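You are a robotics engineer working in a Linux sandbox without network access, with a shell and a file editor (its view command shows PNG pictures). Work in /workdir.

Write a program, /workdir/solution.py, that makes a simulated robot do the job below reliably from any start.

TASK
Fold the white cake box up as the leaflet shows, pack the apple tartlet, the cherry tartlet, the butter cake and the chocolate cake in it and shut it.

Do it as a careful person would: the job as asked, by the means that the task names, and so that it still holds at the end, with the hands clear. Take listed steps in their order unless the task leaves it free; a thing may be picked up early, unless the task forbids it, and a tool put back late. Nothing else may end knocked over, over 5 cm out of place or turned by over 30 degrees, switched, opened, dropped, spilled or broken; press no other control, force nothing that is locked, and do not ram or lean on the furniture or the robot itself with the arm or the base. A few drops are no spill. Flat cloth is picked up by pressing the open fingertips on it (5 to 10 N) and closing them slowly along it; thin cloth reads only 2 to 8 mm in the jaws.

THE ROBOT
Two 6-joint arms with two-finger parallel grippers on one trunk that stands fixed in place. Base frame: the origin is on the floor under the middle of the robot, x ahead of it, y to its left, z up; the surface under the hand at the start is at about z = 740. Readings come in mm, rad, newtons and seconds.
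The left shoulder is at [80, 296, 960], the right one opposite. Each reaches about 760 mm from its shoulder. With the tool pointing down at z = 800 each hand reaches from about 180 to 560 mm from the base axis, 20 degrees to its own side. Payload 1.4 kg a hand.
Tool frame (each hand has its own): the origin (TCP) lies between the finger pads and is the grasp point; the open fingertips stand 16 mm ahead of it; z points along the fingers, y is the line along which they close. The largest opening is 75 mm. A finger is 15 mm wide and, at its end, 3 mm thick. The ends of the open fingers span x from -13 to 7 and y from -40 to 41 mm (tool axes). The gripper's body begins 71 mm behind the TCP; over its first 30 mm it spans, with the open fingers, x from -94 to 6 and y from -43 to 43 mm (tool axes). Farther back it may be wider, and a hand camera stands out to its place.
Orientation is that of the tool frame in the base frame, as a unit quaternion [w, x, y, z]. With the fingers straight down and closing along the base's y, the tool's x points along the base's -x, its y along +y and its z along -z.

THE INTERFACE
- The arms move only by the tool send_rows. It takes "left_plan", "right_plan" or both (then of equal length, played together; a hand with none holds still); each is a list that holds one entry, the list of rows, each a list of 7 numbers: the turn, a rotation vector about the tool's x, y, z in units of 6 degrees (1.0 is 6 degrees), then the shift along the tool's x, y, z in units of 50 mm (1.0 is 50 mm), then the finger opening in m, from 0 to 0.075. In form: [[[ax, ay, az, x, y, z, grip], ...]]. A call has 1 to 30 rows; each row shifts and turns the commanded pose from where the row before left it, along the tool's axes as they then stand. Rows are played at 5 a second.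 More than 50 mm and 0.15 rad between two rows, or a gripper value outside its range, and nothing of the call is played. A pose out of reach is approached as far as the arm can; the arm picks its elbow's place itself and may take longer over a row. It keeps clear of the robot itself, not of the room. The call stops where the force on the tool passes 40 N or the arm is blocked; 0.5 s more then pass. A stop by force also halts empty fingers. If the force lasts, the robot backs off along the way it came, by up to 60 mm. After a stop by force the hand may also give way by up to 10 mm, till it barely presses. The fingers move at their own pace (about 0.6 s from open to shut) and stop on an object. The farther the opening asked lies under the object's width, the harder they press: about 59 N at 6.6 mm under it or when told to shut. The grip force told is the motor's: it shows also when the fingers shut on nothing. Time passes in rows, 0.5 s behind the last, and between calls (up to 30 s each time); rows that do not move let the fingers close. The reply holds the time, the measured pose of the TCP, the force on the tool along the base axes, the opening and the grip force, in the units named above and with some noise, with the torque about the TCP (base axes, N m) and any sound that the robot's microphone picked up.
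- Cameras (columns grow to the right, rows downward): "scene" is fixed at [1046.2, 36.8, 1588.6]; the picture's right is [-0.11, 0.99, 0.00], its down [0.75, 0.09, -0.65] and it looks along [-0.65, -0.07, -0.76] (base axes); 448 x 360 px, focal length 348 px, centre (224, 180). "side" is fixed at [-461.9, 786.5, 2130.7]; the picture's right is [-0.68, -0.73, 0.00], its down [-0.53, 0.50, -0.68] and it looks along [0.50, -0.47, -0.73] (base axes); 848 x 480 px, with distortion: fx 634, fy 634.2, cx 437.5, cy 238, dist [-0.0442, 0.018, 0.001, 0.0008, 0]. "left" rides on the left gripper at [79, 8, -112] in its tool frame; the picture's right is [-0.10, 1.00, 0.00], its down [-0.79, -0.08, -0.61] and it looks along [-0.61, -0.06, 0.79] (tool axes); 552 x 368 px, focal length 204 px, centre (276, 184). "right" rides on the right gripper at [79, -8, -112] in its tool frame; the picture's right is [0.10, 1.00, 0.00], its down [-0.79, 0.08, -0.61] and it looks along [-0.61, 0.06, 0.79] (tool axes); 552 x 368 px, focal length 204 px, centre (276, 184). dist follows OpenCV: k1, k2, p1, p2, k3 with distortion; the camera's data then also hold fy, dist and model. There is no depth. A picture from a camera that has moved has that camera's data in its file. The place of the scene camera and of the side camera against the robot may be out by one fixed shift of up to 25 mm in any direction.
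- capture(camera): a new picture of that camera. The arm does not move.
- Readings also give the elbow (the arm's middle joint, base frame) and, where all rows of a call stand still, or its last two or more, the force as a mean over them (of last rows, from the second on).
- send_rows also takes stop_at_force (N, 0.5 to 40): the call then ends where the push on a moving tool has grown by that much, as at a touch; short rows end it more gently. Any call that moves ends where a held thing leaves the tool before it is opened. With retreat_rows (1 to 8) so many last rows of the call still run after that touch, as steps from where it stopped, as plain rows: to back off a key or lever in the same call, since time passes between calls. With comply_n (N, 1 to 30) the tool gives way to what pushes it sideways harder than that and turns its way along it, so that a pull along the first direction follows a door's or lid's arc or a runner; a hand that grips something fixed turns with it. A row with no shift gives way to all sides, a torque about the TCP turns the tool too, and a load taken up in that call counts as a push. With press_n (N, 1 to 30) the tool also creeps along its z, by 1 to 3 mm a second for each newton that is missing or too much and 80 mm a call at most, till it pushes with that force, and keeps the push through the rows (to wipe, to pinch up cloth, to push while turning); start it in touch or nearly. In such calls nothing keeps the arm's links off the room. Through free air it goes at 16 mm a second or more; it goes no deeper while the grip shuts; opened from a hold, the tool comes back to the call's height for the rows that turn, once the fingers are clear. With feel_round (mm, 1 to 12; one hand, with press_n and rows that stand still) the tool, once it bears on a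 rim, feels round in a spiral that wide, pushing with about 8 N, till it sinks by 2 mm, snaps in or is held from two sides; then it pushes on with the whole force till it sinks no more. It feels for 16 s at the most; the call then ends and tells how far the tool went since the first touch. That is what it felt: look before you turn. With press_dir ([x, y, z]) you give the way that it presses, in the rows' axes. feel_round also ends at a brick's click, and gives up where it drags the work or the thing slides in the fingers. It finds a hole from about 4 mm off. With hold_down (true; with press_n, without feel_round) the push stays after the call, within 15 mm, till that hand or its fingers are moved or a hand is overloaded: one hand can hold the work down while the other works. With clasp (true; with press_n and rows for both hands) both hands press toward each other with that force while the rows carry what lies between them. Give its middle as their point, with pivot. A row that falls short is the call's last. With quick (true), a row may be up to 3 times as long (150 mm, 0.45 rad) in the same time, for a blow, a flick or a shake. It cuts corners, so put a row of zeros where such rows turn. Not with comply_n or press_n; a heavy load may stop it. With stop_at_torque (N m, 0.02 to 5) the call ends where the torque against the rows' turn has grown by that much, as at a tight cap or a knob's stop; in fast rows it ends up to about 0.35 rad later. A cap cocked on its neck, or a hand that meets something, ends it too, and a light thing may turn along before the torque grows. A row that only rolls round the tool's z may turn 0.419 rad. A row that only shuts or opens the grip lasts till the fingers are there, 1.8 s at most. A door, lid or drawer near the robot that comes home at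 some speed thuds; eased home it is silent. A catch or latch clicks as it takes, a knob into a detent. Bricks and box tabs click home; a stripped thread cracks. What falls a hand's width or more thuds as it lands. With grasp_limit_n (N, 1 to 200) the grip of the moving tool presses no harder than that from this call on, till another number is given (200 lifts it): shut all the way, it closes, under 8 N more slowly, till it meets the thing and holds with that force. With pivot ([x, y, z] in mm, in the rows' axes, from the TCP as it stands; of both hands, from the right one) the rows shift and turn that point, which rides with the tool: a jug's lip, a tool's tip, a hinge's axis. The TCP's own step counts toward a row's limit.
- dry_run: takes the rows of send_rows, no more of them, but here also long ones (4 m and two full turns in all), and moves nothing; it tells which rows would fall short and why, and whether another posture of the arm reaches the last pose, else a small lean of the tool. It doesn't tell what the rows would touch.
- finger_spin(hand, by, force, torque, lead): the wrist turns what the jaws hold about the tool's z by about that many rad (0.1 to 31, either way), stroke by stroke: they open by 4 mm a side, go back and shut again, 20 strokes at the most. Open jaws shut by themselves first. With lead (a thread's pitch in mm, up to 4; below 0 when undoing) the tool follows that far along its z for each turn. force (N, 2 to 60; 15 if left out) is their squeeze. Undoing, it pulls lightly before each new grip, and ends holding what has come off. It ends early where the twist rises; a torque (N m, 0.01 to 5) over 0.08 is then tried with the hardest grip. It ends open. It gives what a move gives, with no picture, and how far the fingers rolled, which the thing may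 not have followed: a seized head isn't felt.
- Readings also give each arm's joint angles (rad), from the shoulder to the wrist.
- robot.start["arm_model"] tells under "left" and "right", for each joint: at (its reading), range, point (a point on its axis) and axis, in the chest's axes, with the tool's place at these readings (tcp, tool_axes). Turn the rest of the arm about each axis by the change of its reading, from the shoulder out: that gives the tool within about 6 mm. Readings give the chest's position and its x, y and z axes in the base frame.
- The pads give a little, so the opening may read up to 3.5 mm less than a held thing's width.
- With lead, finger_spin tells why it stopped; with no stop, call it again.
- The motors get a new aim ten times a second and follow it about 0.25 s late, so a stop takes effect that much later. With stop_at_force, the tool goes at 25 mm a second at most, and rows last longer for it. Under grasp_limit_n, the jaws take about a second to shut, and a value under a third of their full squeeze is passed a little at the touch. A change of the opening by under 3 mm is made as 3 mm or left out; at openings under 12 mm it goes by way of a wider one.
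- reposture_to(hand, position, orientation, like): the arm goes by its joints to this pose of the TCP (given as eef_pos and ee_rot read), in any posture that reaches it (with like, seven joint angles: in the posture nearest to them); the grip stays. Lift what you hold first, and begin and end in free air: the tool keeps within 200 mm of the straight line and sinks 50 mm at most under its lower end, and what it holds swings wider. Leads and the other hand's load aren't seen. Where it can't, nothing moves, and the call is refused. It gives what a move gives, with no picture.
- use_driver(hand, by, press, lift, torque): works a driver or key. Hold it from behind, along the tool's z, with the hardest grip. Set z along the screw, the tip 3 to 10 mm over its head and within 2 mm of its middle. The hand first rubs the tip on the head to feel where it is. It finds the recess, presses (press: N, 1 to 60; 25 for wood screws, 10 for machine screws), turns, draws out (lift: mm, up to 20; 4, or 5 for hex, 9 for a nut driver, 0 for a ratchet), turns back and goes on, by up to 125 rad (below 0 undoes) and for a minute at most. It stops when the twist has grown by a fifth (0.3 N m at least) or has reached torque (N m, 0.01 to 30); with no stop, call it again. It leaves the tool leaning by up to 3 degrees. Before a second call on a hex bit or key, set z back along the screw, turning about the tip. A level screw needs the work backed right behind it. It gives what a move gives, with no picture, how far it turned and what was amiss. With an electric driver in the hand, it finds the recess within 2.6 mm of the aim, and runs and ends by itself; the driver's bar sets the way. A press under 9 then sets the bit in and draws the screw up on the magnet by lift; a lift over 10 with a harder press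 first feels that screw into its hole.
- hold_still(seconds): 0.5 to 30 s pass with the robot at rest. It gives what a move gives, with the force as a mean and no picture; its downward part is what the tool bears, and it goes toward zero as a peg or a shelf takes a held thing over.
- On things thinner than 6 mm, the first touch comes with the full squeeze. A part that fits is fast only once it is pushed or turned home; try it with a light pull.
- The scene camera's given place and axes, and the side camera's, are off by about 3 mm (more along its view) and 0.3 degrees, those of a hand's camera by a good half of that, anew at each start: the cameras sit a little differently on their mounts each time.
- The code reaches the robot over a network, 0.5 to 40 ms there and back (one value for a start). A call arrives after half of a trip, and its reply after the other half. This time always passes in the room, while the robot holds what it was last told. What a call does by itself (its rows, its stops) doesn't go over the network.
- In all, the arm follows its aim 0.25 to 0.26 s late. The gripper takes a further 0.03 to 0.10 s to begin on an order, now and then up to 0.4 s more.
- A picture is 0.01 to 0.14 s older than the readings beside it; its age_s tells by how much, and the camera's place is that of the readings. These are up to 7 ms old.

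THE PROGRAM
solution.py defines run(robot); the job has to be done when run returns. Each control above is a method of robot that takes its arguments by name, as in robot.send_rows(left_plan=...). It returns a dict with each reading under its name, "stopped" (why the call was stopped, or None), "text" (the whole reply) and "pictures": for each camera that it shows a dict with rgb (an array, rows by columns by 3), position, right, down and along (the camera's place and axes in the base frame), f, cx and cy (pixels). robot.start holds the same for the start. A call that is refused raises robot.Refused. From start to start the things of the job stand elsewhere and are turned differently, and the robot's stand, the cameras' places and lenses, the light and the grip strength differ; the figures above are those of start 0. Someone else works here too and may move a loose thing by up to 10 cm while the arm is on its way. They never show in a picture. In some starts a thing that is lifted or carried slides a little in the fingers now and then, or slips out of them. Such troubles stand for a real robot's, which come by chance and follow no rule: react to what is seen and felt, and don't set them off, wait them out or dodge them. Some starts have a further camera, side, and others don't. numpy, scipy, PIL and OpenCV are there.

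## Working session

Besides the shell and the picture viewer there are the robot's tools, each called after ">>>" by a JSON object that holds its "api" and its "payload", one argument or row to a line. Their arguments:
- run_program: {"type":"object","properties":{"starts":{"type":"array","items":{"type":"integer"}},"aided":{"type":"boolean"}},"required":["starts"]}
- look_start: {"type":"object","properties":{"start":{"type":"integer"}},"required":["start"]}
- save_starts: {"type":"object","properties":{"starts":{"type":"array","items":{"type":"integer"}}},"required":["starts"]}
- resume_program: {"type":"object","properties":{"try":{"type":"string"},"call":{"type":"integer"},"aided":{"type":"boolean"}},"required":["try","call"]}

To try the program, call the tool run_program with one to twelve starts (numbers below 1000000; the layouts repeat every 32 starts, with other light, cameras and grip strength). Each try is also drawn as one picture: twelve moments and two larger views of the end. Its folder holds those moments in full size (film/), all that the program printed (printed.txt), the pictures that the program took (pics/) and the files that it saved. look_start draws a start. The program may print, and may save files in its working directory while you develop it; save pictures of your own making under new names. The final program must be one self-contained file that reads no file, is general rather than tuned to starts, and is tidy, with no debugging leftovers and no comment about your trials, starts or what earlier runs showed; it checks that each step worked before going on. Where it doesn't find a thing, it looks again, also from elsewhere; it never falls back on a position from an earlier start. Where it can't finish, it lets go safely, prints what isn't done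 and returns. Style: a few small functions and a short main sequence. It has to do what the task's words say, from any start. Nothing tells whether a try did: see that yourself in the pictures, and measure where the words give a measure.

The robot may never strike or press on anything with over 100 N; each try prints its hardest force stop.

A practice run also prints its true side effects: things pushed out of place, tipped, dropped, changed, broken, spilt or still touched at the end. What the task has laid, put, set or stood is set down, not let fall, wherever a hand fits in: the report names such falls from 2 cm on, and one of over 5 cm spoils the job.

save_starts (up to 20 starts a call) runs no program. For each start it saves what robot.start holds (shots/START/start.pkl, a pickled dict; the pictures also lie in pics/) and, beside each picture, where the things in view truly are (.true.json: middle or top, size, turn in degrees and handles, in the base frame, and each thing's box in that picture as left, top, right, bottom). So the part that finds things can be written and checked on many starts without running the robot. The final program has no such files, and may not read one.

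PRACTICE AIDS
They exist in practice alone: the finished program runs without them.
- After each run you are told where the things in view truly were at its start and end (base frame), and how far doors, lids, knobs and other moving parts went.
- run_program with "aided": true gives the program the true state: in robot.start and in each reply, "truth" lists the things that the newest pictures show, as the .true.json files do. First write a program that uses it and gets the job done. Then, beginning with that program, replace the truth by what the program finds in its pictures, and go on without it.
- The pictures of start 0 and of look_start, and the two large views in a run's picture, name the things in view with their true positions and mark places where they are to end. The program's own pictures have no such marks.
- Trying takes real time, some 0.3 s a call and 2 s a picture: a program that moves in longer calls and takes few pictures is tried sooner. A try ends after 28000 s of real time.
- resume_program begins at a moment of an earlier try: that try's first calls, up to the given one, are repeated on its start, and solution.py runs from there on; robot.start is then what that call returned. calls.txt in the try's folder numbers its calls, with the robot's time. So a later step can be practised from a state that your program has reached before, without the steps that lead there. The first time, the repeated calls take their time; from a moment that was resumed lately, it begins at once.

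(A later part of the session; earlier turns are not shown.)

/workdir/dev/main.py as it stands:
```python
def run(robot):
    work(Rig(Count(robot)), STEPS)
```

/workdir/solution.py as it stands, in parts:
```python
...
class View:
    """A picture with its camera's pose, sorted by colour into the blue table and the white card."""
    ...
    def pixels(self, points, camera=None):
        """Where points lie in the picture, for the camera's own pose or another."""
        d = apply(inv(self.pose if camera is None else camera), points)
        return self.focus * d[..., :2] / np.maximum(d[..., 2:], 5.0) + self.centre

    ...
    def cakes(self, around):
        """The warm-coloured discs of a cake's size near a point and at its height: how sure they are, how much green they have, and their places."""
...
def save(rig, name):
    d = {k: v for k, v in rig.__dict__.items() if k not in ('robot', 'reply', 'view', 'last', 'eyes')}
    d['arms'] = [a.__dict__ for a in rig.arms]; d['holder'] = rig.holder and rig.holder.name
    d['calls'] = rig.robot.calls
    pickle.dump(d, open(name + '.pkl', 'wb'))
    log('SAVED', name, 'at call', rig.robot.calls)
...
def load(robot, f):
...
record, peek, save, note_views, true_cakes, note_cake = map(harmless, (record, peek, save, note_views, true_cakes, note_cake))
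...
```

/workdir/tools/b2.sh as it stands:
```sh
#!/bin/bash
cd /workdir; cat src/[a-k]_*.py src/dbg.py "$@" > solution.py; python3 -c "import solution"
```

```bash
cd /workdir && tools/R 053 | cut -c1-400; ls runs/053_start3 | head -80
```

```text
1 steps 20 moves 3 stops 0 short 0 [116 tuck right front ear: missed the right front ear] [143 tuck right front ear: only 61.9] [179 tuck right back ear: only 61.9] | 
2 steps 9 moves 1 stops 0 short 0 [145 tuck right back ear: only 61.9] [204 tuck left back ear: the box is not as expected] [204 tuck left back ear: the box is not to be seen] [204 tuck left back ear: the box is not to be seen] [204 tuck left back ear: the box is not to be seen] [204 tuck left back ear: the box is not to be seen] [204 tuck left back ear: the box is not to be seen] [204 tuck left b
3 steps 23 moves 5 stops 0 short 0 [118 tuck right front ear: only 61.9] [156 tuck right back ear: only 61.9] [454 pack cakes: missed a cake] [526 pack cakes: missed a cake] [560 pack cakes: missed a cake] [593 pack cakes: an arm was stopped] | 
4 steps 16 moves 8 stops 0 short 0 [248 close_front tabs: only 0] [299 close_front tabs: only 0] [338 close_front tabs: only 0] [374 close_front tabs: only 0] [428 close_front tabs: only 0] [474 close_front tabs: only 0] [510 close_front tabs: only 0] | Not done: close front tabs .. Not done: shut lid
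6 steps 18 moves 6 stops 0 short 0 [422 pack cakes: missed a cake] | 
7 steps 14 moves 2 stops 1 short 6 [063 bend right side: an arm was stopped] [195 tuck left front ear: no free way for the right arm] [225 tuck left front ear: the right arm was stopped on its way] [247 tuck left front ear: only 62.0] [265 tuck left front ear: an arm was stopped] [292 tuck left front ear: the left arm was stopped on its way] [315 tuck left front ear: an arm was stopped] [343 tuck 
8 steps 18 moves 7 stops 0 short 3 [193 tuck left back ear: only 61.9] [212 tuck left back ear: an arm was stopped] | 
9 steps 26 moves 5 stops 0 short 0 [025 pry right side: only 1.7] [045 pry right side: only 5.3] [101 bend right side: only 47.4] [194 tuck right front ear: only 61.9] [231 tuck right back ear: only 61.9] [270 tuck left front ear: no free way for the right arm] [292 tuck left front ear: only 61.8] [382 close_front tabs: the box is not as expected] [415 close_front tabs: the box is not as expected]
10 steps 21 moves 6 stops 0 short 0 [117 tuck right front ear: only 61.9] [304 pry right wing: only 3.4] [467 pack cakes: missed a cake] [541 pack cakes: missed a cake] | 
11 steps 18 moves 6 stops 0 short 2 [113 tuck right front ear: an arm was stopped] [186 tuck left back ear: only 61.9] | 
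12 steps 8 moves 0 stops 0 short 0 [041 bend right side: the box is not as expected] [066 bend right side: the box is not as expected] [090 bend right side: the box is not as expected] [115 bend right side: the box is not as expected] [140 bend right side: the box is not as expected] [164 bend right side: the box is not as expected] [189 bend right side: the box is not as expected] | Not done: ben
13 steps 19 moves 6 stops 0 short 0 [116 tuck right front ear: only 61.9] [152 tuck right back ear: only 61.9] | 
024.pkl
046.pkl
063.pkl
092.pkl
118.pkl
138.pkl
156.pkl
175.pkl
195.pkl
213.pkl
234.pkl
265.pkl
306.pkl
339.pkl
356.pkl
381.pkl
403.pkl
454.pkl
526.pkl
560.pkl
593.pkl
629.pkl
663.pkl
cake458.pkl
cake462.pkl
cake466.pkl
cake470.pkl
cake486.pkl
cake504.pkl
cake506.pkl
cake508.pkl
cake530.pkl
cake534.pkl
cake537.pkl
cake540.pkl
cake542.pkl
cake563.pkl
cake567.pkl
cake570.pkl
cake573.pkl
cake575.pkl
cake596.pkl
cake600.pkl
cake603.pkl
cake606.pkl
cake608.pkl
cake632.pkl
cake636.pkl
cake639.pkl
cake642.pkl
cake657.pkl
cake660.pkl
cake663.pkl
calls.txt
film
film.png
log.txt
look005.pkl
look007.pkl
look009.pkl
look011.pkl
look015.pkl
look017.pkl
look019.pkl
look022.pkl
look026.pkl
look029.pkl
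look041.pkl
look046.pkl
look048.pkl
look051.pkl
look063.pkl
look068.pkl
look072.pkl
look092.pkl
look096.pkl
look099.pkl
look118.pkl
look123.pkl
look126.pkl
```

```bash
cd /workdir && tools/V 053_start3 454 999 230 | cut -c1-260
```

```text
cakes seen (0.61, array([328., 218.])) (0.55, array([364., 290.])) (0.86, array([545., -358.])) (0.65, array([501., -292.]))
plan pack the cakes
plan pack left [364 290 766.] [-35 -28 21.] lean 0.0
 cake off [1.5 3 0 ]
 472 round off [-1.3 -1.2 -1.2] [-0.4 0.5 -0 ] F [0.3 -0.6 1.6] w 74.7 0.0 | [374 -6 741 -69 0.] bac=39.7 lbe=91.8 lfe=89.6 ls=88.9 lw=94.1 lid=4.2 rfe=89.6 rs=88.9 top=81.4
 474 gripped off [-1.6 -1.1 -1.8] [-0.4 0.7 0 ] F [0.9 0.1 2 ] w 44.4 4.9 | [374 -6 741 -69 0.] bac=39.7 lbe=91.8 lfe=89.6 ls=88.9 lw=94.1 lid=4.2 rfe=89.6 rs=88.9 top=81.4
 476 lifted off [-0.7 -0.2 -2.7] [-0.1 0.4 -0.1] F [-0.5 -0.7 -0.9] w 44.4 5.3 | [374 -6 741 -69 0.] bac=39.7 fla=57.5 lbe=91.8 lfe=89.6 ls=88.9 lw=94.1 lid=4.2 rfe=89.6 rs=88.9
 look478 81 88 328 [0.7 0.3 -0.1 -0 -0 0.1] top:90~1/81 inn:90~1/98 
 479 over off [0.5 -1.7 -1.2] [0 0.1 -0.1] F [-3.7 -1.7 -0.1] w 44.4 5.3 | [374 -6 741 -69 0.] bac=39.7 fro=89.4 inn=97.6 lbe=91.8 lfe=89.6 ls=88.9 rbe=91.9 rfe=89.6 rs=88.9 top=81.4
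 481 set off [-1.1 -1.2 0.5] [-0.2 0.2 -0.3] F [0.3 1 0.3] w 44.4 5.5 | [374 -6 741 -69 0.] bac=39.7 fro=89.4 inn=97.6 lbe=91.8 lfe=89.6 ls=88.9 rbe=91.9 rfe=89.6 rs=88.9 top=81.4
 483 left off [0.4 -0.3 -3.2] [-0.4 0.4 -0.4] F [-0.4 -0.4 -0.4] w 60.3 0.0 | [374 -6 741 -69 0.] bac=39.7 fro=89.5 inn=97.6 lbe=91.8 lfe=89.6 ls=88.9 rbe=91.9 rfe=89.6 rs=88.9 top=81.4
 cakes [('appl', array([-33., -26., 12.]), 0), ('cher', array([-222., 41., 17.]), 0), ('butt', array([309., 24., 17.]), 0), ('choc', array([394., 42., 17.]), 0)]
plan pack left [328 218 766.] [35 31 21.] lean 10.0
 cake off [-1.5 3 0 ]
 488 round off [-1.5 -1.1 -2.4] [-0.5 0.5 -0.3] F [0 0 0.3] w 75.0 0.1 | [374 -6 741 -69 0.] bac=39.7 fro=89.5 inn=97.6 lbe=91.8 lfe=89.6 ls=88.9 lw=94.1 lid=4.2 top=81.4
 490 gripped off [-1 -1.4 -2.8] [-0.6 0.3 -0.4] F [0.1 0.3 2 ] w 44.4 5.4 | [374 -6 741 -69 0.] bac=39.7 fro=89.5 inn=97.6 lbe=91.8 lfe=89.6 ls=88.9 lw=94.1 lid=4.2 top=81.4
 492 lifted off [-0.6 0.5 -2.1] [-0.3 0.3 -0.3] F [0.4 0.9 -1.5] w 44.4 5.4 | [374 -6 741 -69 0.] bac=39.7 fro=89.5 inn=97.6 lbe=91.8 lfe=89.6 ls=88.9 lw=94.1 lid=4.2 top=81.4
 look494 32 43 206 [-0.9 0.2 -0.2 0 -0.2 0.2] top:90~1/81 inn:90~1/98 
 495 over off [0.9 -0.7 -2.2] [-0.3 0.1 -0.2] F [-4.1 -1.7 -1.1] w 44.4 5.6 | [374 -6 741 -69 0.] bac=39.7 fro=89.5 inn=97.6 lbe=91.8 ls=88.9 rbe=91.9 rfe=89.6 rs=88.9 rw=92.5 top=81.4
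 497 set off [-0.6 -1.2 -0.4] [-0.2 0.4 0 ] F [0.1 0.4 1.2] w 44.4 5.0 | [374 -6 741 -69 0.] bac=39.7 fro=89.4 inn=97.6 lbe=91.8 lfe=89.6 ls=88.9 rbe=91.9 rfe=89.6 rs=88.9 top=81.4
 499 left off [-2 -0.2 -4.8] [-0.3 0.8 -0 ] F [-0.6 -0.7 -0.7] w 60.3 0.1 | [374 -8 741 -69 0.] bac=39.5 fro=89.4 inn=97.6 lbe=91.8 ls=88.9 rbe=91.9 rfe=89.6 rs=88.9 rw=92.5 top=81.4
 cakes [('appl', array([-33., -26., 12.]), 0), ('cher', array([35., 35., 12.]), 0), ('butt', array([307., 25., 17.]), 0), ('choc', array([392., 42., 17.]), 0)]
plan pack right [501 -292 766.] [35 -28 21.] lean 20.0
 cake off [-10.5 12 0 ]
 cake off [12 -1.5 0 ]
 cake off [-12 3 0.]
 510 round off [-0 -4.4 0.1] [-0.5 0.1 -0.1] F [1 -0.3 0.5] w 75.0 0.0 | [374 -8 741 -69 0.] inn=97.6 ls=88.9 lw=94.0 rbe=91.9 rfe=89.6 rs=88.9 rw=92.5 top=81.4
 512 gripped off [-0.9 -5.1 -2.4] [-0.5 -0 -0 ] F [0.7 0.6 0.8] w 39.9 2.6 | [374 -8 741 -69 0.] inn=97.6 ls=88.9 lw=94.0 rbe=91.9 rfe=89.6 rs=88.9 rw=92.5 top=81.4
TROUBLE missed a cake
 look516 120 165 356 [-1 2.1 2.4 -0 0.6 -0.6] top:90~1/81 inn:90~1/98 
 look518 159 160 172 [1.8 -1.1 -1.4 0.1 0.1 0.1] lw:100~1/94 
 look522 172 185 376 [1.4 0.3 0.4 -0.1 -0.5 0.3] top:90~1/81 inn:90~1/98 lw:100~1/94 
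 look524 56 72 239 [-0.7 -0.7 -1.1 0 -0.2 -0.1] top:90~1/81 lw:100~1/94 fla:64~1/58 
survey [371.8 -7.2 -69.3] [374 -8 741 -69 0.] low 2 tall 2
STEP pack cakes 1158.1
cakes seen (0.57, array([415., -30.])) (0.69, array([334., 14.])) (0.39, array([418., 68.])) (0.87, array([544., -359.])) (0.68, array([499., -294.]))
plan pack the cakes
plan pack right [499 -294 766.] [-35 31 21.] lean 20.0
 cake off [-10.5 12 0 ]
 cake off [0 1.5 0 ]
 544 round off [-1.6 -0.3 -1.5] [-0.2 0.1 -0.3] F [-0.3 -0.7 0.6] w 75.0 0.0 | [374 -8 741 -69 0.] bac=39.5 inn=97.6 ls=88.9 lw=94.0 rbe=91.9 rfe=89.6 rs=88.9 rw=92.5
 546 gripped off [-2.3 -0.6 -2.8] [-0.3 0.2 -0.2] F [0.1 -0.3 0.8] w 39.3 12.6 | [374 -8 741 -69 0.] bac=39.5 inn=97.6 ls=88.9 lw=94.0 rbe=91.9 rfe=89.6 rs=88.9 rw=92.5
TROUBLE missed a cake
 look550 129 143 361 [-2.5 0.9 1.2 -0.1 0.6 -0.3] top:90~1/81 inn:90~1/98 
 look552 153 157 168 [1.1 -0.7 -1.2 0.1 0.1 0.1] lw:99~1/94 
 look556 188 202 341 [0.4 1.1 0.9 -0 -0.4 0.3] top:89~1/81 inn:90~1/98 lw:99~1/94 
 look558 53 66 237 [0.1 -0.4 -0.6 0 -0.1 0 ] top:89~1/81 lw:99~1/94 fla:64~1/58 
survey [371.7 -7.2 -69.4] [374 -8 741 -69 0.] low 2 tall 2
STEP pack cakes 1232.1
cakes seen (0.57, array([415., -30.])) (0.64, array([336., 12.])) (0.9, array([545., -359.])) (0.67, array([498., -292.]))
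plan pack the cakes
plan pack right [498 -292 766.] [-35 31 21.] lean 20.0
 cake off [-3 18 0.]
 cake off [-3 0 0.]
 577 round off [-0.7 0.8 -1.3] [0 0.3 -0.4] F [-0.6 0.6 0.8] w 74.4 0.1 | [374 -8 741 -69 0.] bac=39.5 inn=97.6 ls=88.9 lw=94.0 rbe=91.9 rfe=89.6 rs=88.9 rw=92.5
 579 gripped off [-1 -0.9 -3.6] [-0.1 0.2 -0.5] F [-0.4 -0.3 0.3] w 38.7 6.6 | [374 -8 741 -69 0.] bac=39.5 inn=97.6 ls=88.9 lw=94.0 rbe=91.9 rfe=89.6 rs=88.9 rw=92.5
TROUBLE missed a cake
 look583 243 263 330 [-0.9 0.6 0.8 -0.1 0.3 -0.2] top:89~1/81 inn:90~1/98 
 look585 107 110 114 [-0.5 -0.3 -0.2 0 -0 -0 ] lw:99~1/94 
 look589 212 229 373 [-0 0.2 0.2 -0.1 -0.3 0.2] top:89~1/81 inn:90~1/98 lw:99~1/94 
 look591 35 42 98 [-0.2 -0.5 -0.7 0.1 0 -0.1] top:89~1/81 lw:99~1/94 fla:64~1/58 
survey [372 -6.9 -69.4] [374 -8 741 -69 0.] low 2 tall 2
STEP pack cakes 1308.0
cakes seen (0.59, array([415., -29.])) (0.68, array([334., 13.])) (0.9, array([545., -359.])) (0.69, array([494., -293.]))
plan pack the cakes
plan pack right [494 -293 766.] [-35 31 21.] lean 20.0
 cake off [-6 13.5 0 ]
 cake off [0 1.5 0 ]
 610 round off [-0.1 -0.4 -2.1] [-0.1 0.5 -0.3] F [0.9 0.4 0.2] w 74.7 0.1 | [374 -8 741 -69 0.] bac=39.5 inn=97.6 ls=88.9 lw=94.0 rbe=91.9 rfe=89.6 rs=88.9 rw=92.5
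 612 gripped off [0.1 -0.4 -3.3] [0.1 0.4 -0.4] F [-0 0.4 1.7] w 42.3 1.7 | [374 -8 741 -69 0.] bac=39.5 inn=97.6 ls=88.9 lw=94.0 rbe=91.9 rfe=89.6 rs=88.9 rw=92.5
 614 lifted off [-0.4 -2.2 -5.8] [-0.7 0.5 -0.3] F [-0.4 -1.3 -1.7] w 42.6 2.9 | [374 -8 741 -69 0.] inn=97.6 ls=88.9 lw=94.0 rbe=91.9 rfe=89.6 rs=88.9 rw=92.5 top=81.4
STOP stopped in row 21 (right hand): the held thing left the tool; the commanded pose is now the measured one
TROUBLE an arm was stopped
 look619 193 225 399 [1.8 0.3 0.2 -0.1 0.1 0 ] top:89~1/81 inn:90~1/98 
 look621 97 100 100 [-0.1 0.3 0.2 -0 0.1 -0 ] lw:99~1/94 
 look625 167 180 358 [0 1.4 1.3 -0.1 -0.1 0.1] top:89~1/81 inn:90~1/98 lw:99~1/94 
 look627 25 26 105 none
survey [372.1 -6.8 -69.4] [374 -8 741 -69 0.] low 2 tall 2
STEP pack cakes 1387.9
cakes seen (0.46, array([419., -23.])) (0.69, array([335., 14.])) (0.55, array([414., 20.])) (0.86, array([545., -360.]))
plan pack the cakes
plan pack right [545 -360 766.] [35 -28 21.] lean 28.0
 cake off [-4.5 1.5 0 ]
 644 round off [-0.8 -1.1 1.2] [0 0.1 -0.4] F [-0.3 -0.2 0.7] w 75.0 0.0 | [374 -8 741 -69 0.] lbe=91.8 lfe=89.6 ls=88.9 lw=94.0 rbe=91.9 rs=88.9 rw=92.5
 646 gripped off [-1.3 -2.1 -1.7] [-0 0.2 -0.3] F [0.3 1.3 0.1] w 42.6 4.8 | [374 -8 741 -69 0.] lbe=91.8 lfe=89.6 ls=88.9 lw=94.0 rbe=91.9 rs=88.9 rw=92.5
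 648 lifted off [-2.5 -2.8 -3.4] [-0.4 0.3 -0.2] F [-0 -0.4 -0.9] w 42.6 4.7 | [374 -8 741 -69 0.] lbe=91.8 lfe=89.6 ls=88.9 lw=94.0 rbe=91.9 rs=88.9 rw=92.5
 look650 64 72 344 [0.1 0.5 -0.3 -0.1 0.4 -0.1] top:89~1/81 inn:90~1/98 
 651 over off [0.7 -2.5 -2 ] [-0.4 -0.1 -0.3] F [1.2 -2.3 -0.3] w 42.6 4.4 | [374 -8 741 -69 0.] bac=39.5 fro=89.4 inn=97.6 lbe=91.8 lfe=89.6 ls=88.9 rbe=91.9 rfe=89.6 rs=88.9 top=81.4
 653 set off [-1.1 -1.8 1.3] [-0.1 -0 0.1] F [0.4 -0.1 3.2] w 42.6 4.2 | [374 -8 741 -69 0.] bac=39.5 fro=89.5 inn=97.6 lbe=91.8 lfe=89.6 ls=88.9 rbe=91.9 rfe=89.6 rs=88.9 top=81.4
 655 left off [0 -1.7 -1 ] [0 -0.1 -0.2] F [0 0.1 -1.3] w 60.6 0.0 | [373 -9 741 -70 0.] bac=39.3 fro=89.5 inn=97.6 lbe=91.8 lfe=89.6 ls=88.9 rbe=91.9 rfe=89.6 rs=88.9 top=81.4
 cakes [('appl', array([-34., -26., 12.]), 0), ('cher', array([33., 36., 12.]), 0), ('butt', array([-13., 50., 21.]), 24), ('choc', array([30., -19., 12.]), 0)]
cakes seen (0.63, array([367., -45.])) (0.58, array([419., -30.])) (0.63, array([334., 12.])) (0.57, array([415., 18.]))
STEP shut lid 1457.2
plan move [373 -7 -70.] [460 0 0.]
 look665 142 158 404 [-0.8 0.1 0.7 -0.1 0.2 -0.1] top:89~1/81 inn:90~1/98 
 668 pinched off [-0.1 -1.8 -0.6] [-0.1 -0.3 -0.2] F [-0.2 -1 0.2] w 2.1 51.9 | [373 -8 742 -70 0.] bac=39.2 fro=89.5 inn=97.6 lbe=91.8 lfe=89.6 ls=88.9 rbe=91.9 rfe=89.6 rs=89.2 top=81.4
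 look671 260 275 408 [1.6 -0.3 1.1 -0 0.4 -0.2] top:89~1/81 inn:90~1/98 
 672 moved off [2.1 2.4 3 ] [0.1 -0.7 -0.1] F [1.9 0 -0.2] w 33.9 0.2 | [464 1 741 0 0.] bac=39.1 fro=89.5 inn=97.6 lbe=91.8 lfe=89.6 ls=88.9 rbe=91.9 rfe=89.6 rs=89.3 top=81.4
plan shut the lid ('left', 0.0) ('right', 2.5)
 look674 160 167 199 [0.4 -0.3 0.8 -0.1 -0 -0 ] top:89~1/81 inn:90~1/98 
 676 holding off [-2.8 -0.8 -2.9] [-0.9 0.2 -0.2] F [-0.7 -0.9 10.7] w 0.0 40.1 | [464 1 741 0 0.] bac=39.1 fro=89.5 inn=97.6 lbe=91.8 lfe=89.6 ls=88.9 rbe=91.9 rfe=89.6 rs=89.3 top=81.4
 more -0.4
 more -1.7
 more -2.0
 more -2.0
 more -2.0
 684 over off [1.2 -7.4 2.7] [-1.4 0.2 -0.3] F [-2.2 1.5 1.5] w 75.0 0.0 | [464 1 741 0 0.] bac=90.6 fla=57.4 fro=89.6 inn=97.6 lbe=91.8 lfe=89.6 lid=59.7 rbe=91.9 rfe=89.6 top=81.4
 686 cupped off [1.5 -1 -3.6] [-0.1 0.3 -0 ] F [0.1 1.7 1.9] w 60.6 1.8 | [464 0 741 0 0.] bac=90.6 fla=57.2 fro=90.5 inn=97.4 lbe=91.8 lfe=90.0 lid=63.1 rbe=91.9 rfe=90.1 top=81.6
 look690 198 203 229 [4.8 -4.8 -1.4 0.1 -0 0.5] top:89~1/82 lw:99~1/94 fla:56~2/57 lid:62~1/62 
 692 touch off [1.5 -0.2 2.2] [-0.3 -0.3 0.5] F [-0.5 0.1 1.1] w 0.0 39.7 | [461 -7 741 0 0.] bac=90.6 fla=57.1 fro=89.4 inn=97.4 lbe=91.8 lw=94.0 lid=61.6 rbe=91.9 rw=92.5 top=81.6
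 694 flap [0 0 0.] off [0.7 0.5 -0.7] [-0.3 -0.2 0.4] F [-0.1 -0.9 0.4] w 0.0 39.3 | [460 -9 741 0 0.] bac=90.6 fla=57.1 fro=89.4 inn=97.4 lbe=91.8 lid=65.0 rbe=91.9 rfe=89.6 rw=92.5 top=81.6
 696 flap [0 -0.1 0.1] off [0.8 -1.2 -0.8] [-0.4 0.1 -0 ] F [-0.3 -1.6 1.1] w 0.0 40.0 | [460 -9 741 0 0.] bac=90.5 fla=62.3 fro=89.4 inn=97.4 lbe=91.8 lid=66.5 rbe=91.9 rfe=89.6 rw=92.5 top=81.6
 698 flap [0 0.1 0.2] off [0.1 -1.8 -2.5] [-0.4 0.3 -0.1] F [-1.7 -3.3 1 ] w 0.0 39.3 | [460 -9 741 0 0.] bac=89.6 fla=72.2 fro=89.4 inn=97.4 lbe=91.8 lfe=89.6 lid=68.6 rbe=91.9 rfe=89.6 top=81.6
 700 flap [0 0.3 0.5] off [-0.1 -0.5 -2.9] [-0.4 0.2 0.1] F [-2.2 -4.1 0.3] w 0.0 40.2 | [460 -9 741 0 0.] bac=88.2 fla=85.4 fro=89.4 inn=97.4 lbe=91.8 lfe=89.6 lid=70.5 rbe=91.9 rfe=89.6 top=81.6
 702 flap [0 0.4 0.8] off [1.1 1.8 2.5] [0.1 -0.3 0.4] F [1 -6.7 1.6] w 0.0 39.9 | [460 -8 741 0 0.] bac=85.4 fla=84.0 fro=89.4 inn=97.4 lbe=89.2 lfe=89.6 lid=76.8 rbe=89.2 rfe=89.6 top=81.6
 704 flap [0 0.1 0.5] off [1.3 2.7 9.7] [0.2 -0.4 0.6] F [-1.4 -6 3.4] w 0.0 39.3 | [460 -6 741 0 0.] bac=85.8 fla=76.8 fro=89.4 inn=97.4 lbe=89.2 lfe=89.6 lid=78.8 rbe=89.3 rfe=89.6 top=81.6
 706 flap [0 -0.2 -0.6] off [1.7 4.5 26.6] [1.9 -0.5 0.4] F [-1.6 -8.9 9.1] w 0.0 39.7 | [460 -6 741 0 0.] bac=85.7 fla=76.5 fro=89.4 inn=97.4 lbe=89.2 lfe=89.6 lid=78.9 rbe=89.3 rfe=89.6 top=81.6
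 look707 153 171 186 [-0.6 4.5 -0.3 0.1 -0.1 0.6] lbe:93~1/89 top:89~1/82 inn:90~1/97 fla:101~2/76 lid:78~1/79 
 709 out off [2.6 2.3 13.4] [0.6 -0.9 0.3] F [-0.4 -0.6 1.1] w 0.0 39.5 | [461 -5 741 0 0.] bac=87.0 fla=57.6 fro=89.4 inn=97.4 lbe=89.3 lfe=89.6 lid=82.7 rbe=89.4 rfe=89.6 top=81.6
 712 home off [2.5 -0.7 0.2] [-1.3 -0.3 0.2] F [0.3 0.7 12 ] w 0.0 39.8 | [461 -5 741 0 0.] bac=90.3 fla=9.9 fro=89.5 inn=97.4 lbe=89.8 lfe=89.6 lid=87.8 rbe=90.1 rfe=89.6 top=81.6
 716 shut off [1.9 1.6 3.3] [0.5 0.4 0.1] F [1.8 0.5 -1.4] w 0.0 39.3 | [461 -5 741 0 0.] bac=84.8 fla=25.5 fro=89.4 inn=97.4 lbe=89.6 lfe=89.6 lid=72.8 rbe=89.9 rfe=89.6 top=81.7
 look722 239 278 420 [2.6 1.1 1.6 -0.2 0.4 -0.5] lbe:93~1/88 top:89~1/82 inn:90~1/97 lw:99~1/93 bac:26~4/0 fla:86~2/28 lid:74~3/53 
 look724 123 145 203 [0.7 -0.2 0.2 0 -0.1 0 ] lbe:93~1/88 top:89~1/82 inn:90~1/97 lw:99~1/93 bac:27~3/0 fla:86~2/28 lid:74~2/53 
 look730 114 167 294 none
 look730 33 61 269 none
 look730 104 145 405 [-13.4 -1.6 -2.3 0 -1 0.9] lbe:93~1/88 top:89~1/82 inn:90~1/97 lw:99~1/93 bac:-4~2/61 fla:86~2/36 lid:98~2/63 
 look733 47 73 263 none
survey [466.2 -49.8 -38.7] [460 -6 741 0 0.] low 2 tall 2
```

```bash
cd /workdir && cat > tools/ck.py <<'EOF'
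"""ck.py run n...: crops of the cake pictures with the true and the found places."""
import sys; sys.path.insert(0,'/workdir')
from solution import *
from PIL import Image
run=sys.argv[1]; ims=[]
for n in sys.argv[2:]:
    d=pickle.load(open(f'/workdir/runs/{run}/cake{int(n):03d}.pkl','rb')); v=View(d['pic']); v.pose=d['pose']
    img=np.ascontiguousarray(d['pic']['rgb']); k=2; img=cv2.resize(img,None,fx=k,fy=k,interpolation=cv2.INTER_CUBIC)
    a=np.linspace(0,6.283,40); ring=np.c_[np.cos(a),np.sin(a),0*a]
    tr=[t for t in d['truth'] if t['name'].endswith(('tartlet','cake'))]
    found=v.cakes(d['top'])
    for s,g,p in found: cv2.polylines(img,[np.int32((v.pixels(p+25*ring)+.5)*k)],True,(0,255,0),1)
    print(n,'top',d['top'],[(round(float(s),2),p[:2].round()) for s,g,p in found],[(t['name'][:4],t['centre'],t.get('size')) for t in tr if np.linalg.norm(np.array(t['centre'])-d['top'])<110])
    c=np.int32(v.pixels(d['top'])*k); x0=int(np.clip(c[0]-200,0,img.shape[1]-400)); y0=int(np.clip(c[1]-170,0,img.shape[0]-340))
    ims.append(img[y0:y0+340,x0:x0+400])
while len(ims)%3: ims.append(0*ims[0])
Image.fromarray(np.vstack([np.hstack(ims[i:i+3]) for i in range(0,len(ims),3)])).save('/workdir/view/a.png')
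EOF
tools/b2.sh dev/main.py; python3 tools/ck.py 053_start3 470 486 504 506 508 540 542 608 642
```

```text
470 top [364.4 289.8 766. ] [(0.61, array([330., 222.])), (0.63, array([366., 293.]))] [('appl', [370.0, 294.0, 757.0], [52.0, 52.0, 18.0]), ('cher', [333.0, 216.0, 757.0], [52.0, 52.0, 18.0])]
486 top [328.4 217.8 766. ] [(0.66, array([327., 221.]))] [('cher', [333.0, 216.0, 757.0], [52.0, 52.0, 18.0])]
504 top [ 501.1 -292.   766. ] [(0.5, array([ 548., -350.])), (0.55, array([ 491., -280.]))] [('butt', [507.0, -286.0, 757.0], [50.0, 50.0, 19.0]), ('choc', [554.0, -359.0, 757.0], [50.0, 50.0, 19.0])]
506 top [ 501.1 -292.   766. ] [(0.54, array([ 549., -356.])), (0.48, array([ 503., -281.]))] [('butt', [507.0, -286.0, 757.0], [50.0, 50.0, 19.0]), ('choc', [554.0, -359.0, 757.0], [50.0, 50.0, 19.0])]
508 top [ 501.1 -292.   766. ] [(0.45, array([ 546., -356.])), (0.52, array([ 491., -278.]))] [('butt', [507.0, -286.0, 757.0], [50.0, 50.0, 19.0]), ('choc', [554.0, -359.0, 757.0], [50.0, 50.0, 19.0])]
540 top [ 498.9 -294.4  766. ] [(0.47, array([ 541., -350.])), (0.53, array([ 488., -282.]))] [('butt', [506.0, -290.0, 757.0], [50.0, 50.0, 19.0]), ('choc', [554.0, -359.0, 757.0], [50.0, 50.0, 19.0])]
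542 top [ 498.9 -294.4  766. ] [(0.48, array([ 547., -356.])), (0.58, array([ 488., -281.]))] [('butt', [506.0, -290.0, 757.0], [50.0, 50.0, 19.0]), ('choc', [554.0, -359.0, 757.0], [50.0, 50.0, 19.0])]
608 top [ 494.  -292.7  766. ] [(0.61, array([ 547., -353.])), (0.49, array([ 488., -278.]))] [('butt', [503.0, -291.0, 757.0], [50.0, 50.0, 19.0]), ('choc', [554.0, -359.0, 757.0], [50.0, 50.0, 19.0])]
642 top [ 545.2 -360.1  766. ] [(0.67, array([ 541., -359.]))] [('choc', [554.0, -359.0, 757.0], [50.0, 50.0, 19.0])]
```

View /workdir/view/a.png

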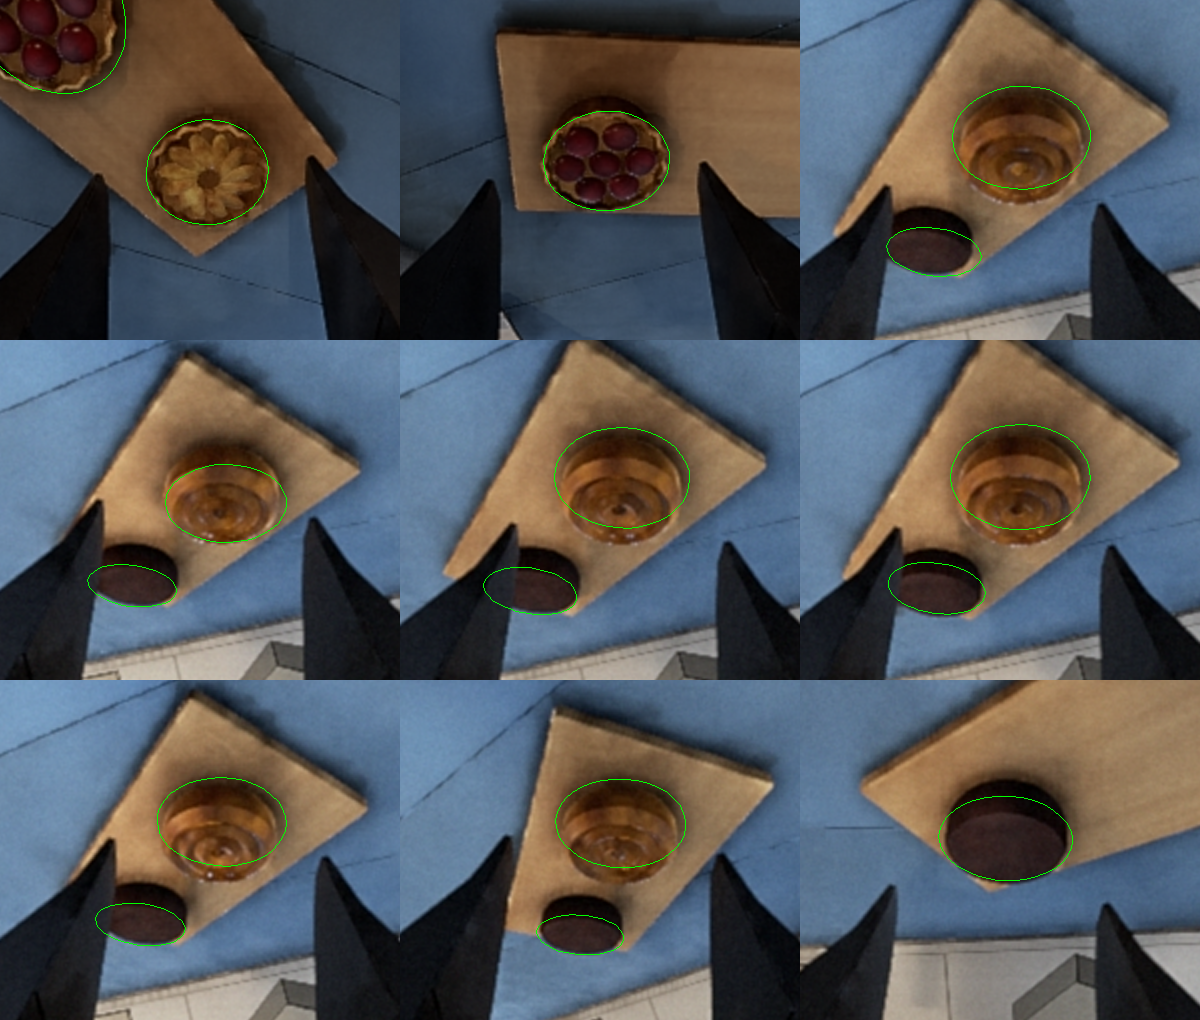

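```bash
cd /workdir && for s in 1 6 8 9 10 11 13; do echo == $s; grep -E "plan pack (l|r)|cake off| gripped| lifted| set off.*w 4|missed a cake|^   cakes" runs/053_start$s/log.txt | tools/F 95 | sed 's/off \[\([^]]*\)\] \[[^]]*\]/\1/' | cut -c1-75 | awk '/plan pack/{printf "\n"} /^ *cakes/{next} {printf "%s;", $0}' | sed 's/| \[[^;]*;/;/g; s/F \[[^]]*\]//g; s/plan pack//'; echo; done
```

```text
== 1
 86 set 1 -2.3 -0.7  w 44.8 0.0 ; 113 set -0.9 0.1 0.3  w 45.1 0.0 ; 381 set 1 -0.4 -3.5  w 45.4 0.1 ; 404 set -2.2 -1.3 -7.2  w 44.8 0.0 ;
 left [362 260 766.] [-35 -28 21.] lean 0.0; cake off [0 0 0.]; 474 gripped -1.5 -3.3 -2.6  w 44.5 4.5 ; 476 lifted -0.4 -0.7 -1.5  w 44.5 4.5 ; 481 set -0.2 -2.4 -0.5  w 44.8 4.6 ;
 left [359 342 766.] [35 31 21.] lean 10.0; cake off [-1.5 1.5 0 ]; 490 gripped -1.3 -4.2 -4   w 46.5 2.8 ; 492 lifted -0.6 -1.9 -2.1  w 46.5 3.0 ; 497 set 0.5 -1.9 0.9  w 46.5 2.8 ;
 right [530 -298 766.] [-35 31 21.] lean 28.0; cake off [3 -4.5 0 ]; 509 gripped 0.8 0.8 -1.2  w 43.4 3.2 ; 511 lifted -0.1 0.5 -4   w 43.4 3.5 ; 516 set 1.6 0.6 2   w 43.4 3.4 ;
 right [530 -381 766.] [35 -28 21.] lean 20.0; cake off [0 1.5 0 ]; 526 gripped -0 2.1 -1   w 45.1 2.7 ; 528 lifted -0.8 2.7 -4.4  w 45.1 2.5 ; 533 set 2.3 -0.9 0.2  w 45.1 2.7 ;
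== 6
 79 set 0.5 -1.9 -1.6  w 45.5 0.1 ; 105 set -2 -1.6 -2.9  w 44.9 0.0 ; 344 set -1.7 -0.6 -4.1  w 44.9 0.1 ; 367 set -0.6 0 -6.6  w 44.4 0.0 ;
 left [393 332 766.] [-35 31 21.] lean 0.0; cake off [6 -9 0.]; cake off [-7.5 -3 0 ]; cake off [6 1.5 0 ]; 442 gripped 0.2 -0.2 0.6  w 46.7 2.5 ; 444 lifted 1.1 1 1.1  w 46.7 2.8 ; 450 set -0.5 4 3.4  w 46.7 2.7 ;
 left [423 403 766.] [35 -28 21.] lean 10.0; cake off [4.5 4.5 0 ]; cake off [1.5 -3 0 ]; 462 gripped -0.2 1.3 3.3  w 46.4 3.4 ; 464 lifted -0.4 2.1 1.1  w 46.4 3.2 ; 470 set 0.5 4.3 5.6  w 46.4 3.8 ;
 right [334 -398 766.] [35 31 21.] lean 20.0; cake off [-13.5 4.5 0 ]; cake off [1.5 -1.5 0 ]; 484 gripped -1.5 -1.8 -4.2  w 0.0 39.2 ;TROUBLE missed a cake;
 right [348 -403 766.] [35 31 21.] lean 20.0; cake off [-10.5 -4.5 0 ]; cake off [1.5 -1.5 0 ]; 517 gripped -1.8 1.5 -3.4  w 43.8 3.6 ; 519 lifted 0.9 2.6 1.1  w 43.8 3.9 ; 524 set 2 -0.1 0.9  w 43.8 3.4 ;
 right [417 -383 766.] [-35 -28 21.] lean 20.0; cake off [-3 -3 0.]; 533 gripped 0.2 3.3 0.3  w 44.4 2.7 ; 535 lifted 0.2 3.3 -1.1  w 44.7 3.3 ; 540 set 2.4 1 2.7  w 44.7 3.0 ;
== 8
 95 set 3 0.2 -2.3  w 45.1 0.0 ; 121 set 0.3 -0.7 -0.8  w 45.1 0.1 ; 400 set 2.3 -1.8 -2.1  w 44.7 0.0 ; 424 set -1.1 -3.6 -5.6  w 44.7 0.1 ;
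 left [334 371 766.] [-35 31 21.] lean 0.0; cake off [0 0 0.]; 491 gripped -3.9 -4.8 -1.8  w 44.2 3.4 ; 493 lifted -3.2 -3.2 -0.6  w 44.2 3.7 ; 498 set -2.2 -3.6 1.6  w 44.2 3.9 ;
 left [257 330 766.] [-35 -28 21.] lean 10.0; cake off [1.5 3 0 ]; 508 gripped -3.5 -6 -2.2  w 44.7 3.8 ; 510 lifted -1.2 -2.7 0.5  w 44.7 4.2 ; 515 set -2.4 -3 1.5  w 44.7 4.2 ;
 right [551 -257 766.] [35 31 21.] lean 20.0; cake off [-12 -1.5 0 ]; cake off [12 3 0.]; cake off [-10.5 -3 0 ]; 529 gripped -1.3 -1 -1.8  w 41.6 2.9 ; 531 lifted -1.1 -1.1 -3.8  w 41.6 3.0 ; 536 set -1.9 -1.2 0.4  w 41.6 2.4 ;
 right [468 -270 766.] [35 -28 21.] lean 20.0; cake off [-4.5 -3 0 ]; 545 gripped -1 0.2 -0.9  w 44.9 3.2 ; 547 lifted -1.3 -0.7 -1.8  w 44.9 3.4 ; 552 set -0.6 -1.2 0.9  w 44.9 3.1 ;
== 9
 124 set -1.7 -0.4 -5.2  w 44.7 0.0 ; 157 set 0.9 -3 -4.2  w 44.7 0.0 ; 186 set -2.2 -2.8 -1   w 44.4 0.0 ; 536 set -0.2 -1.7 -3.9  w 45.0 0.0 ; 559 set 1.4 -0.1 1   w 44.7 0.0 ;
 left [273 261 766.] [-35 31 21.] lean 0.0; cake off [1.5 0 0 ]; 631 gripped -4.5 -2.3 -2.1  w 45.3 3.8 ; 633 lifted -1 -0.1 -0.5  w 45.3 4.4 ; 638 set -1.5 -0.5 2.9  w 45.3 4.4 ;
 left [290 342 766.] [-35 -28 21.] lean 10.0; cake off [-3 -1.5 0 ]; 648 gripped -2.4 -3.9 -3   w 45.3 4.2 ; 650 lifted -0.4 -1.1 -1.2  w 45.3 4.0 ; 655 set -1.5 -0 2.4  w 45.3 3.2 ;
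 right [395 -293 766.] [35 31 21.] lean 20.0; cake off [0 3 0.]; 665 gripped -2.2 -2.5 -2.7  w 44.4 10.6 ; 667 lifted -1.2 -1.7 -2.8  w 41.4 5.3 ; 672 set 0 0.3 0.5  w 41.4 5.8 ;
 right [325 -331 766.] [35 -28 21.] lean 28.0; cake off [-13.5 7.5 0 ]; cake off [6 -3 0.]; cake off [0 -1.5 0 ]; 686 gripped -2.8 -3.3 -3.9  w 42.0 3.6 ; 688 lifted -0.5 -1 -1.7  w 42.0 3.7 ; 693 set -0.3 -2.6 -1.9  w 42.0 3.5 ;
== 10
 85 set 1.1 4.2 -3.5  w 45.2 0.0 ; 112 set -0.4 1.7 -5.7  w 44.5 0.0 ; 390 set 0 -0.7 -2.5  w 44.9 0.0 ; 413 set -2.3 0.7 -0.4  w 44.9 0.1 ;
 left [318 332 766.] [-35 31 21.] lean 0.0; cake off [0 4.5 0 ]; 488 gripped -2.4 -2.4 0.2  w 46.4 2.8 ; 490 lifted -0.6 0.1 0.6  w 46.4 2.9 ; 495 set -0.2 -0.9 2.4  w 46.4 3.3 ;
 left [400 353 766.] [-35 -28 21.] lean 10.0; cake off [1.5 0 0 ]; 505 gripped -0.7 -2.3 -0.3  w 47.2 2.5 ; 507 lifted 1 -0.8 -0.1  w 47.2 2.6 ; 512 set -2.1 -0.1 2   w 47.2 2.4 ;
 right [316 -246 766.] [35 31 21.] lean 20.0; cake off [-7.5 13.5 0 ]; cake off [0 3 0.]; 525 gripped 0 -1.5 -0.5  w 12.1 0.2 ;TROUBLE missed a cake;
 right [324 -253 766.] [35 -28 21.] lean 28.0; cake off [-12 9 0.]; cake off [0 0 0.]; 561 gripped -1.1 -5 -2.2  w 0.0 0.0 ;TROUBLE missed a cake;
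 right [327 -265 766.] [35 -28 21.] lean 10.0; cake off [-1.5 3 0 ]; 594 gripped -3.4 -3.2 -1.7  w 43.7 2.4 ; 596 lifted -2.3 -1.7 0.4  w 43.7 2.3 ; 601 set -0.2 -1.6 0.5  w 43.7 3.3 ;
 right [372 -304 766.] [35 31 21.] lean 20.0; cake off [0 3 0.]; 610 gripped -2.1 -2.5 -3   w 44.5 2.5 ; 612 lifted -1.7 -2.1 -2.3  w 44.5 2.8 ; 617 set -1.9 -3.3 -0.1  w 44.5 3.3 ;
== 11
 81 set 2.6 -1.3 0.2  w 44.6 0.0 ; 109 set -0.9 -1.4 0   w 44.8 0.1 ; 381 set -3.1 3 7.7  w 44.6 0.0 ; 414 set -1.8 2.9 -2   w 45.6 0.0 ;
 left [446 278 766.] [-35 -28 21.] lean 0.0; cake off [-1.5 -1.5 0 ]; 488 gripped 1.3 0.4 4.1  w 45.4 4.4 ; 490 lifted 0.1 0.1 1.3  w 45.1 4.8 ; 495 set 3.2 1 6.5  w 45.1 4.1 ;
 left [523 317 766.] [35 31 21.] lean 10.0; cake off [-3 3 0.]; 504 gripped 1.7 0.5 2.7  w 45.6 4.2 ; 506 lifted 1.8 -0.3 0.3  w 45.6 4.2 ; 513 set -1.8 -1.2 4.7  w 45.6 4.7 ;
 right [433 -283 766.] [-35 31 21.] lean 20.0; cake off [0 3 0.]; 524 gripped 3.1 -0.8 -0.9  w 43.7 4.2 ; 526 lifted 3 -0.1 -1.4  w 43.7 3.7 ; 531 set 4.3 -1 2.3  w 43.7 3.3 ;
 right [397 -209 766.] [35 -28 21.] lean 20.0; cake off [-3 -1.5 0 ]; 540 gripped 4.1 -2.2 -1.7  w 41.0 20.5 ; 542 lifted 3.7 0.5 -0.9  w 37.5 7.5 ;
== 13
 86 set 0.1 -3.4 -2   w 44.7 0.0 ; 113 set 0.9 -2.1 -0.7  w 45.1 0.1 ; 389 set -1.1 4 9.1  w 45.1 0.0 ; 413 set 1.1 -1.7 -4.2  w 44.5 0.0 ;
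 left [494 349 766.] [-35 -28 21.] lean 0.0; cake off [0 -1.5 0 ]; 487 gripped 2.2 -1.7 -0.6  w 45.2 3.9 ; 489 lifted 1.9 -0.7 -5.5  w 45.2 3.7 ; 494 set 1.9 -4.9 2   w 45.2 3.6 ;
 left [416 381 766.] [35 31 21.] lean 20.0; cake off [-3 0 0.]; 503 gripped 2.6 -2.3 -3.3  w 45.2 3.6 ; 505 lifted 1.9 -2.8 -2.1  w 45.2 4.0 ; 510 set 1.2 -2.6 1.4  w 45.2 3.7 ;
 right [522 -306 766.] [-35 31 21.] lean 20.0; cake off [-6 -10.5 0 ]; cake off [7.5 3 0 ]; cake off [-9 -4.5 0 ]; 524 gripped -1.1 -0.5 -4.6  w 41.0 7.2 ; 526 lifted -0.8 0.1 -6.5  w 40.6 4.8 ; 531 set 1 -2.8 -0.7  w 40.6 5.7 ;
 right [531 -224 766.] [35 -28 21.] lean 10.0; cake off [-1.5 -1.5 0 ]; 540 gripped 0.4 -1.4 -1.1  w 43.5 3.2 ; 542 lifted 0.7 -1.6 -6.2  w 43.7 3.7 ; 547 set 0.3 -2.4 -0.1  w 43.7 3.9 ;
```

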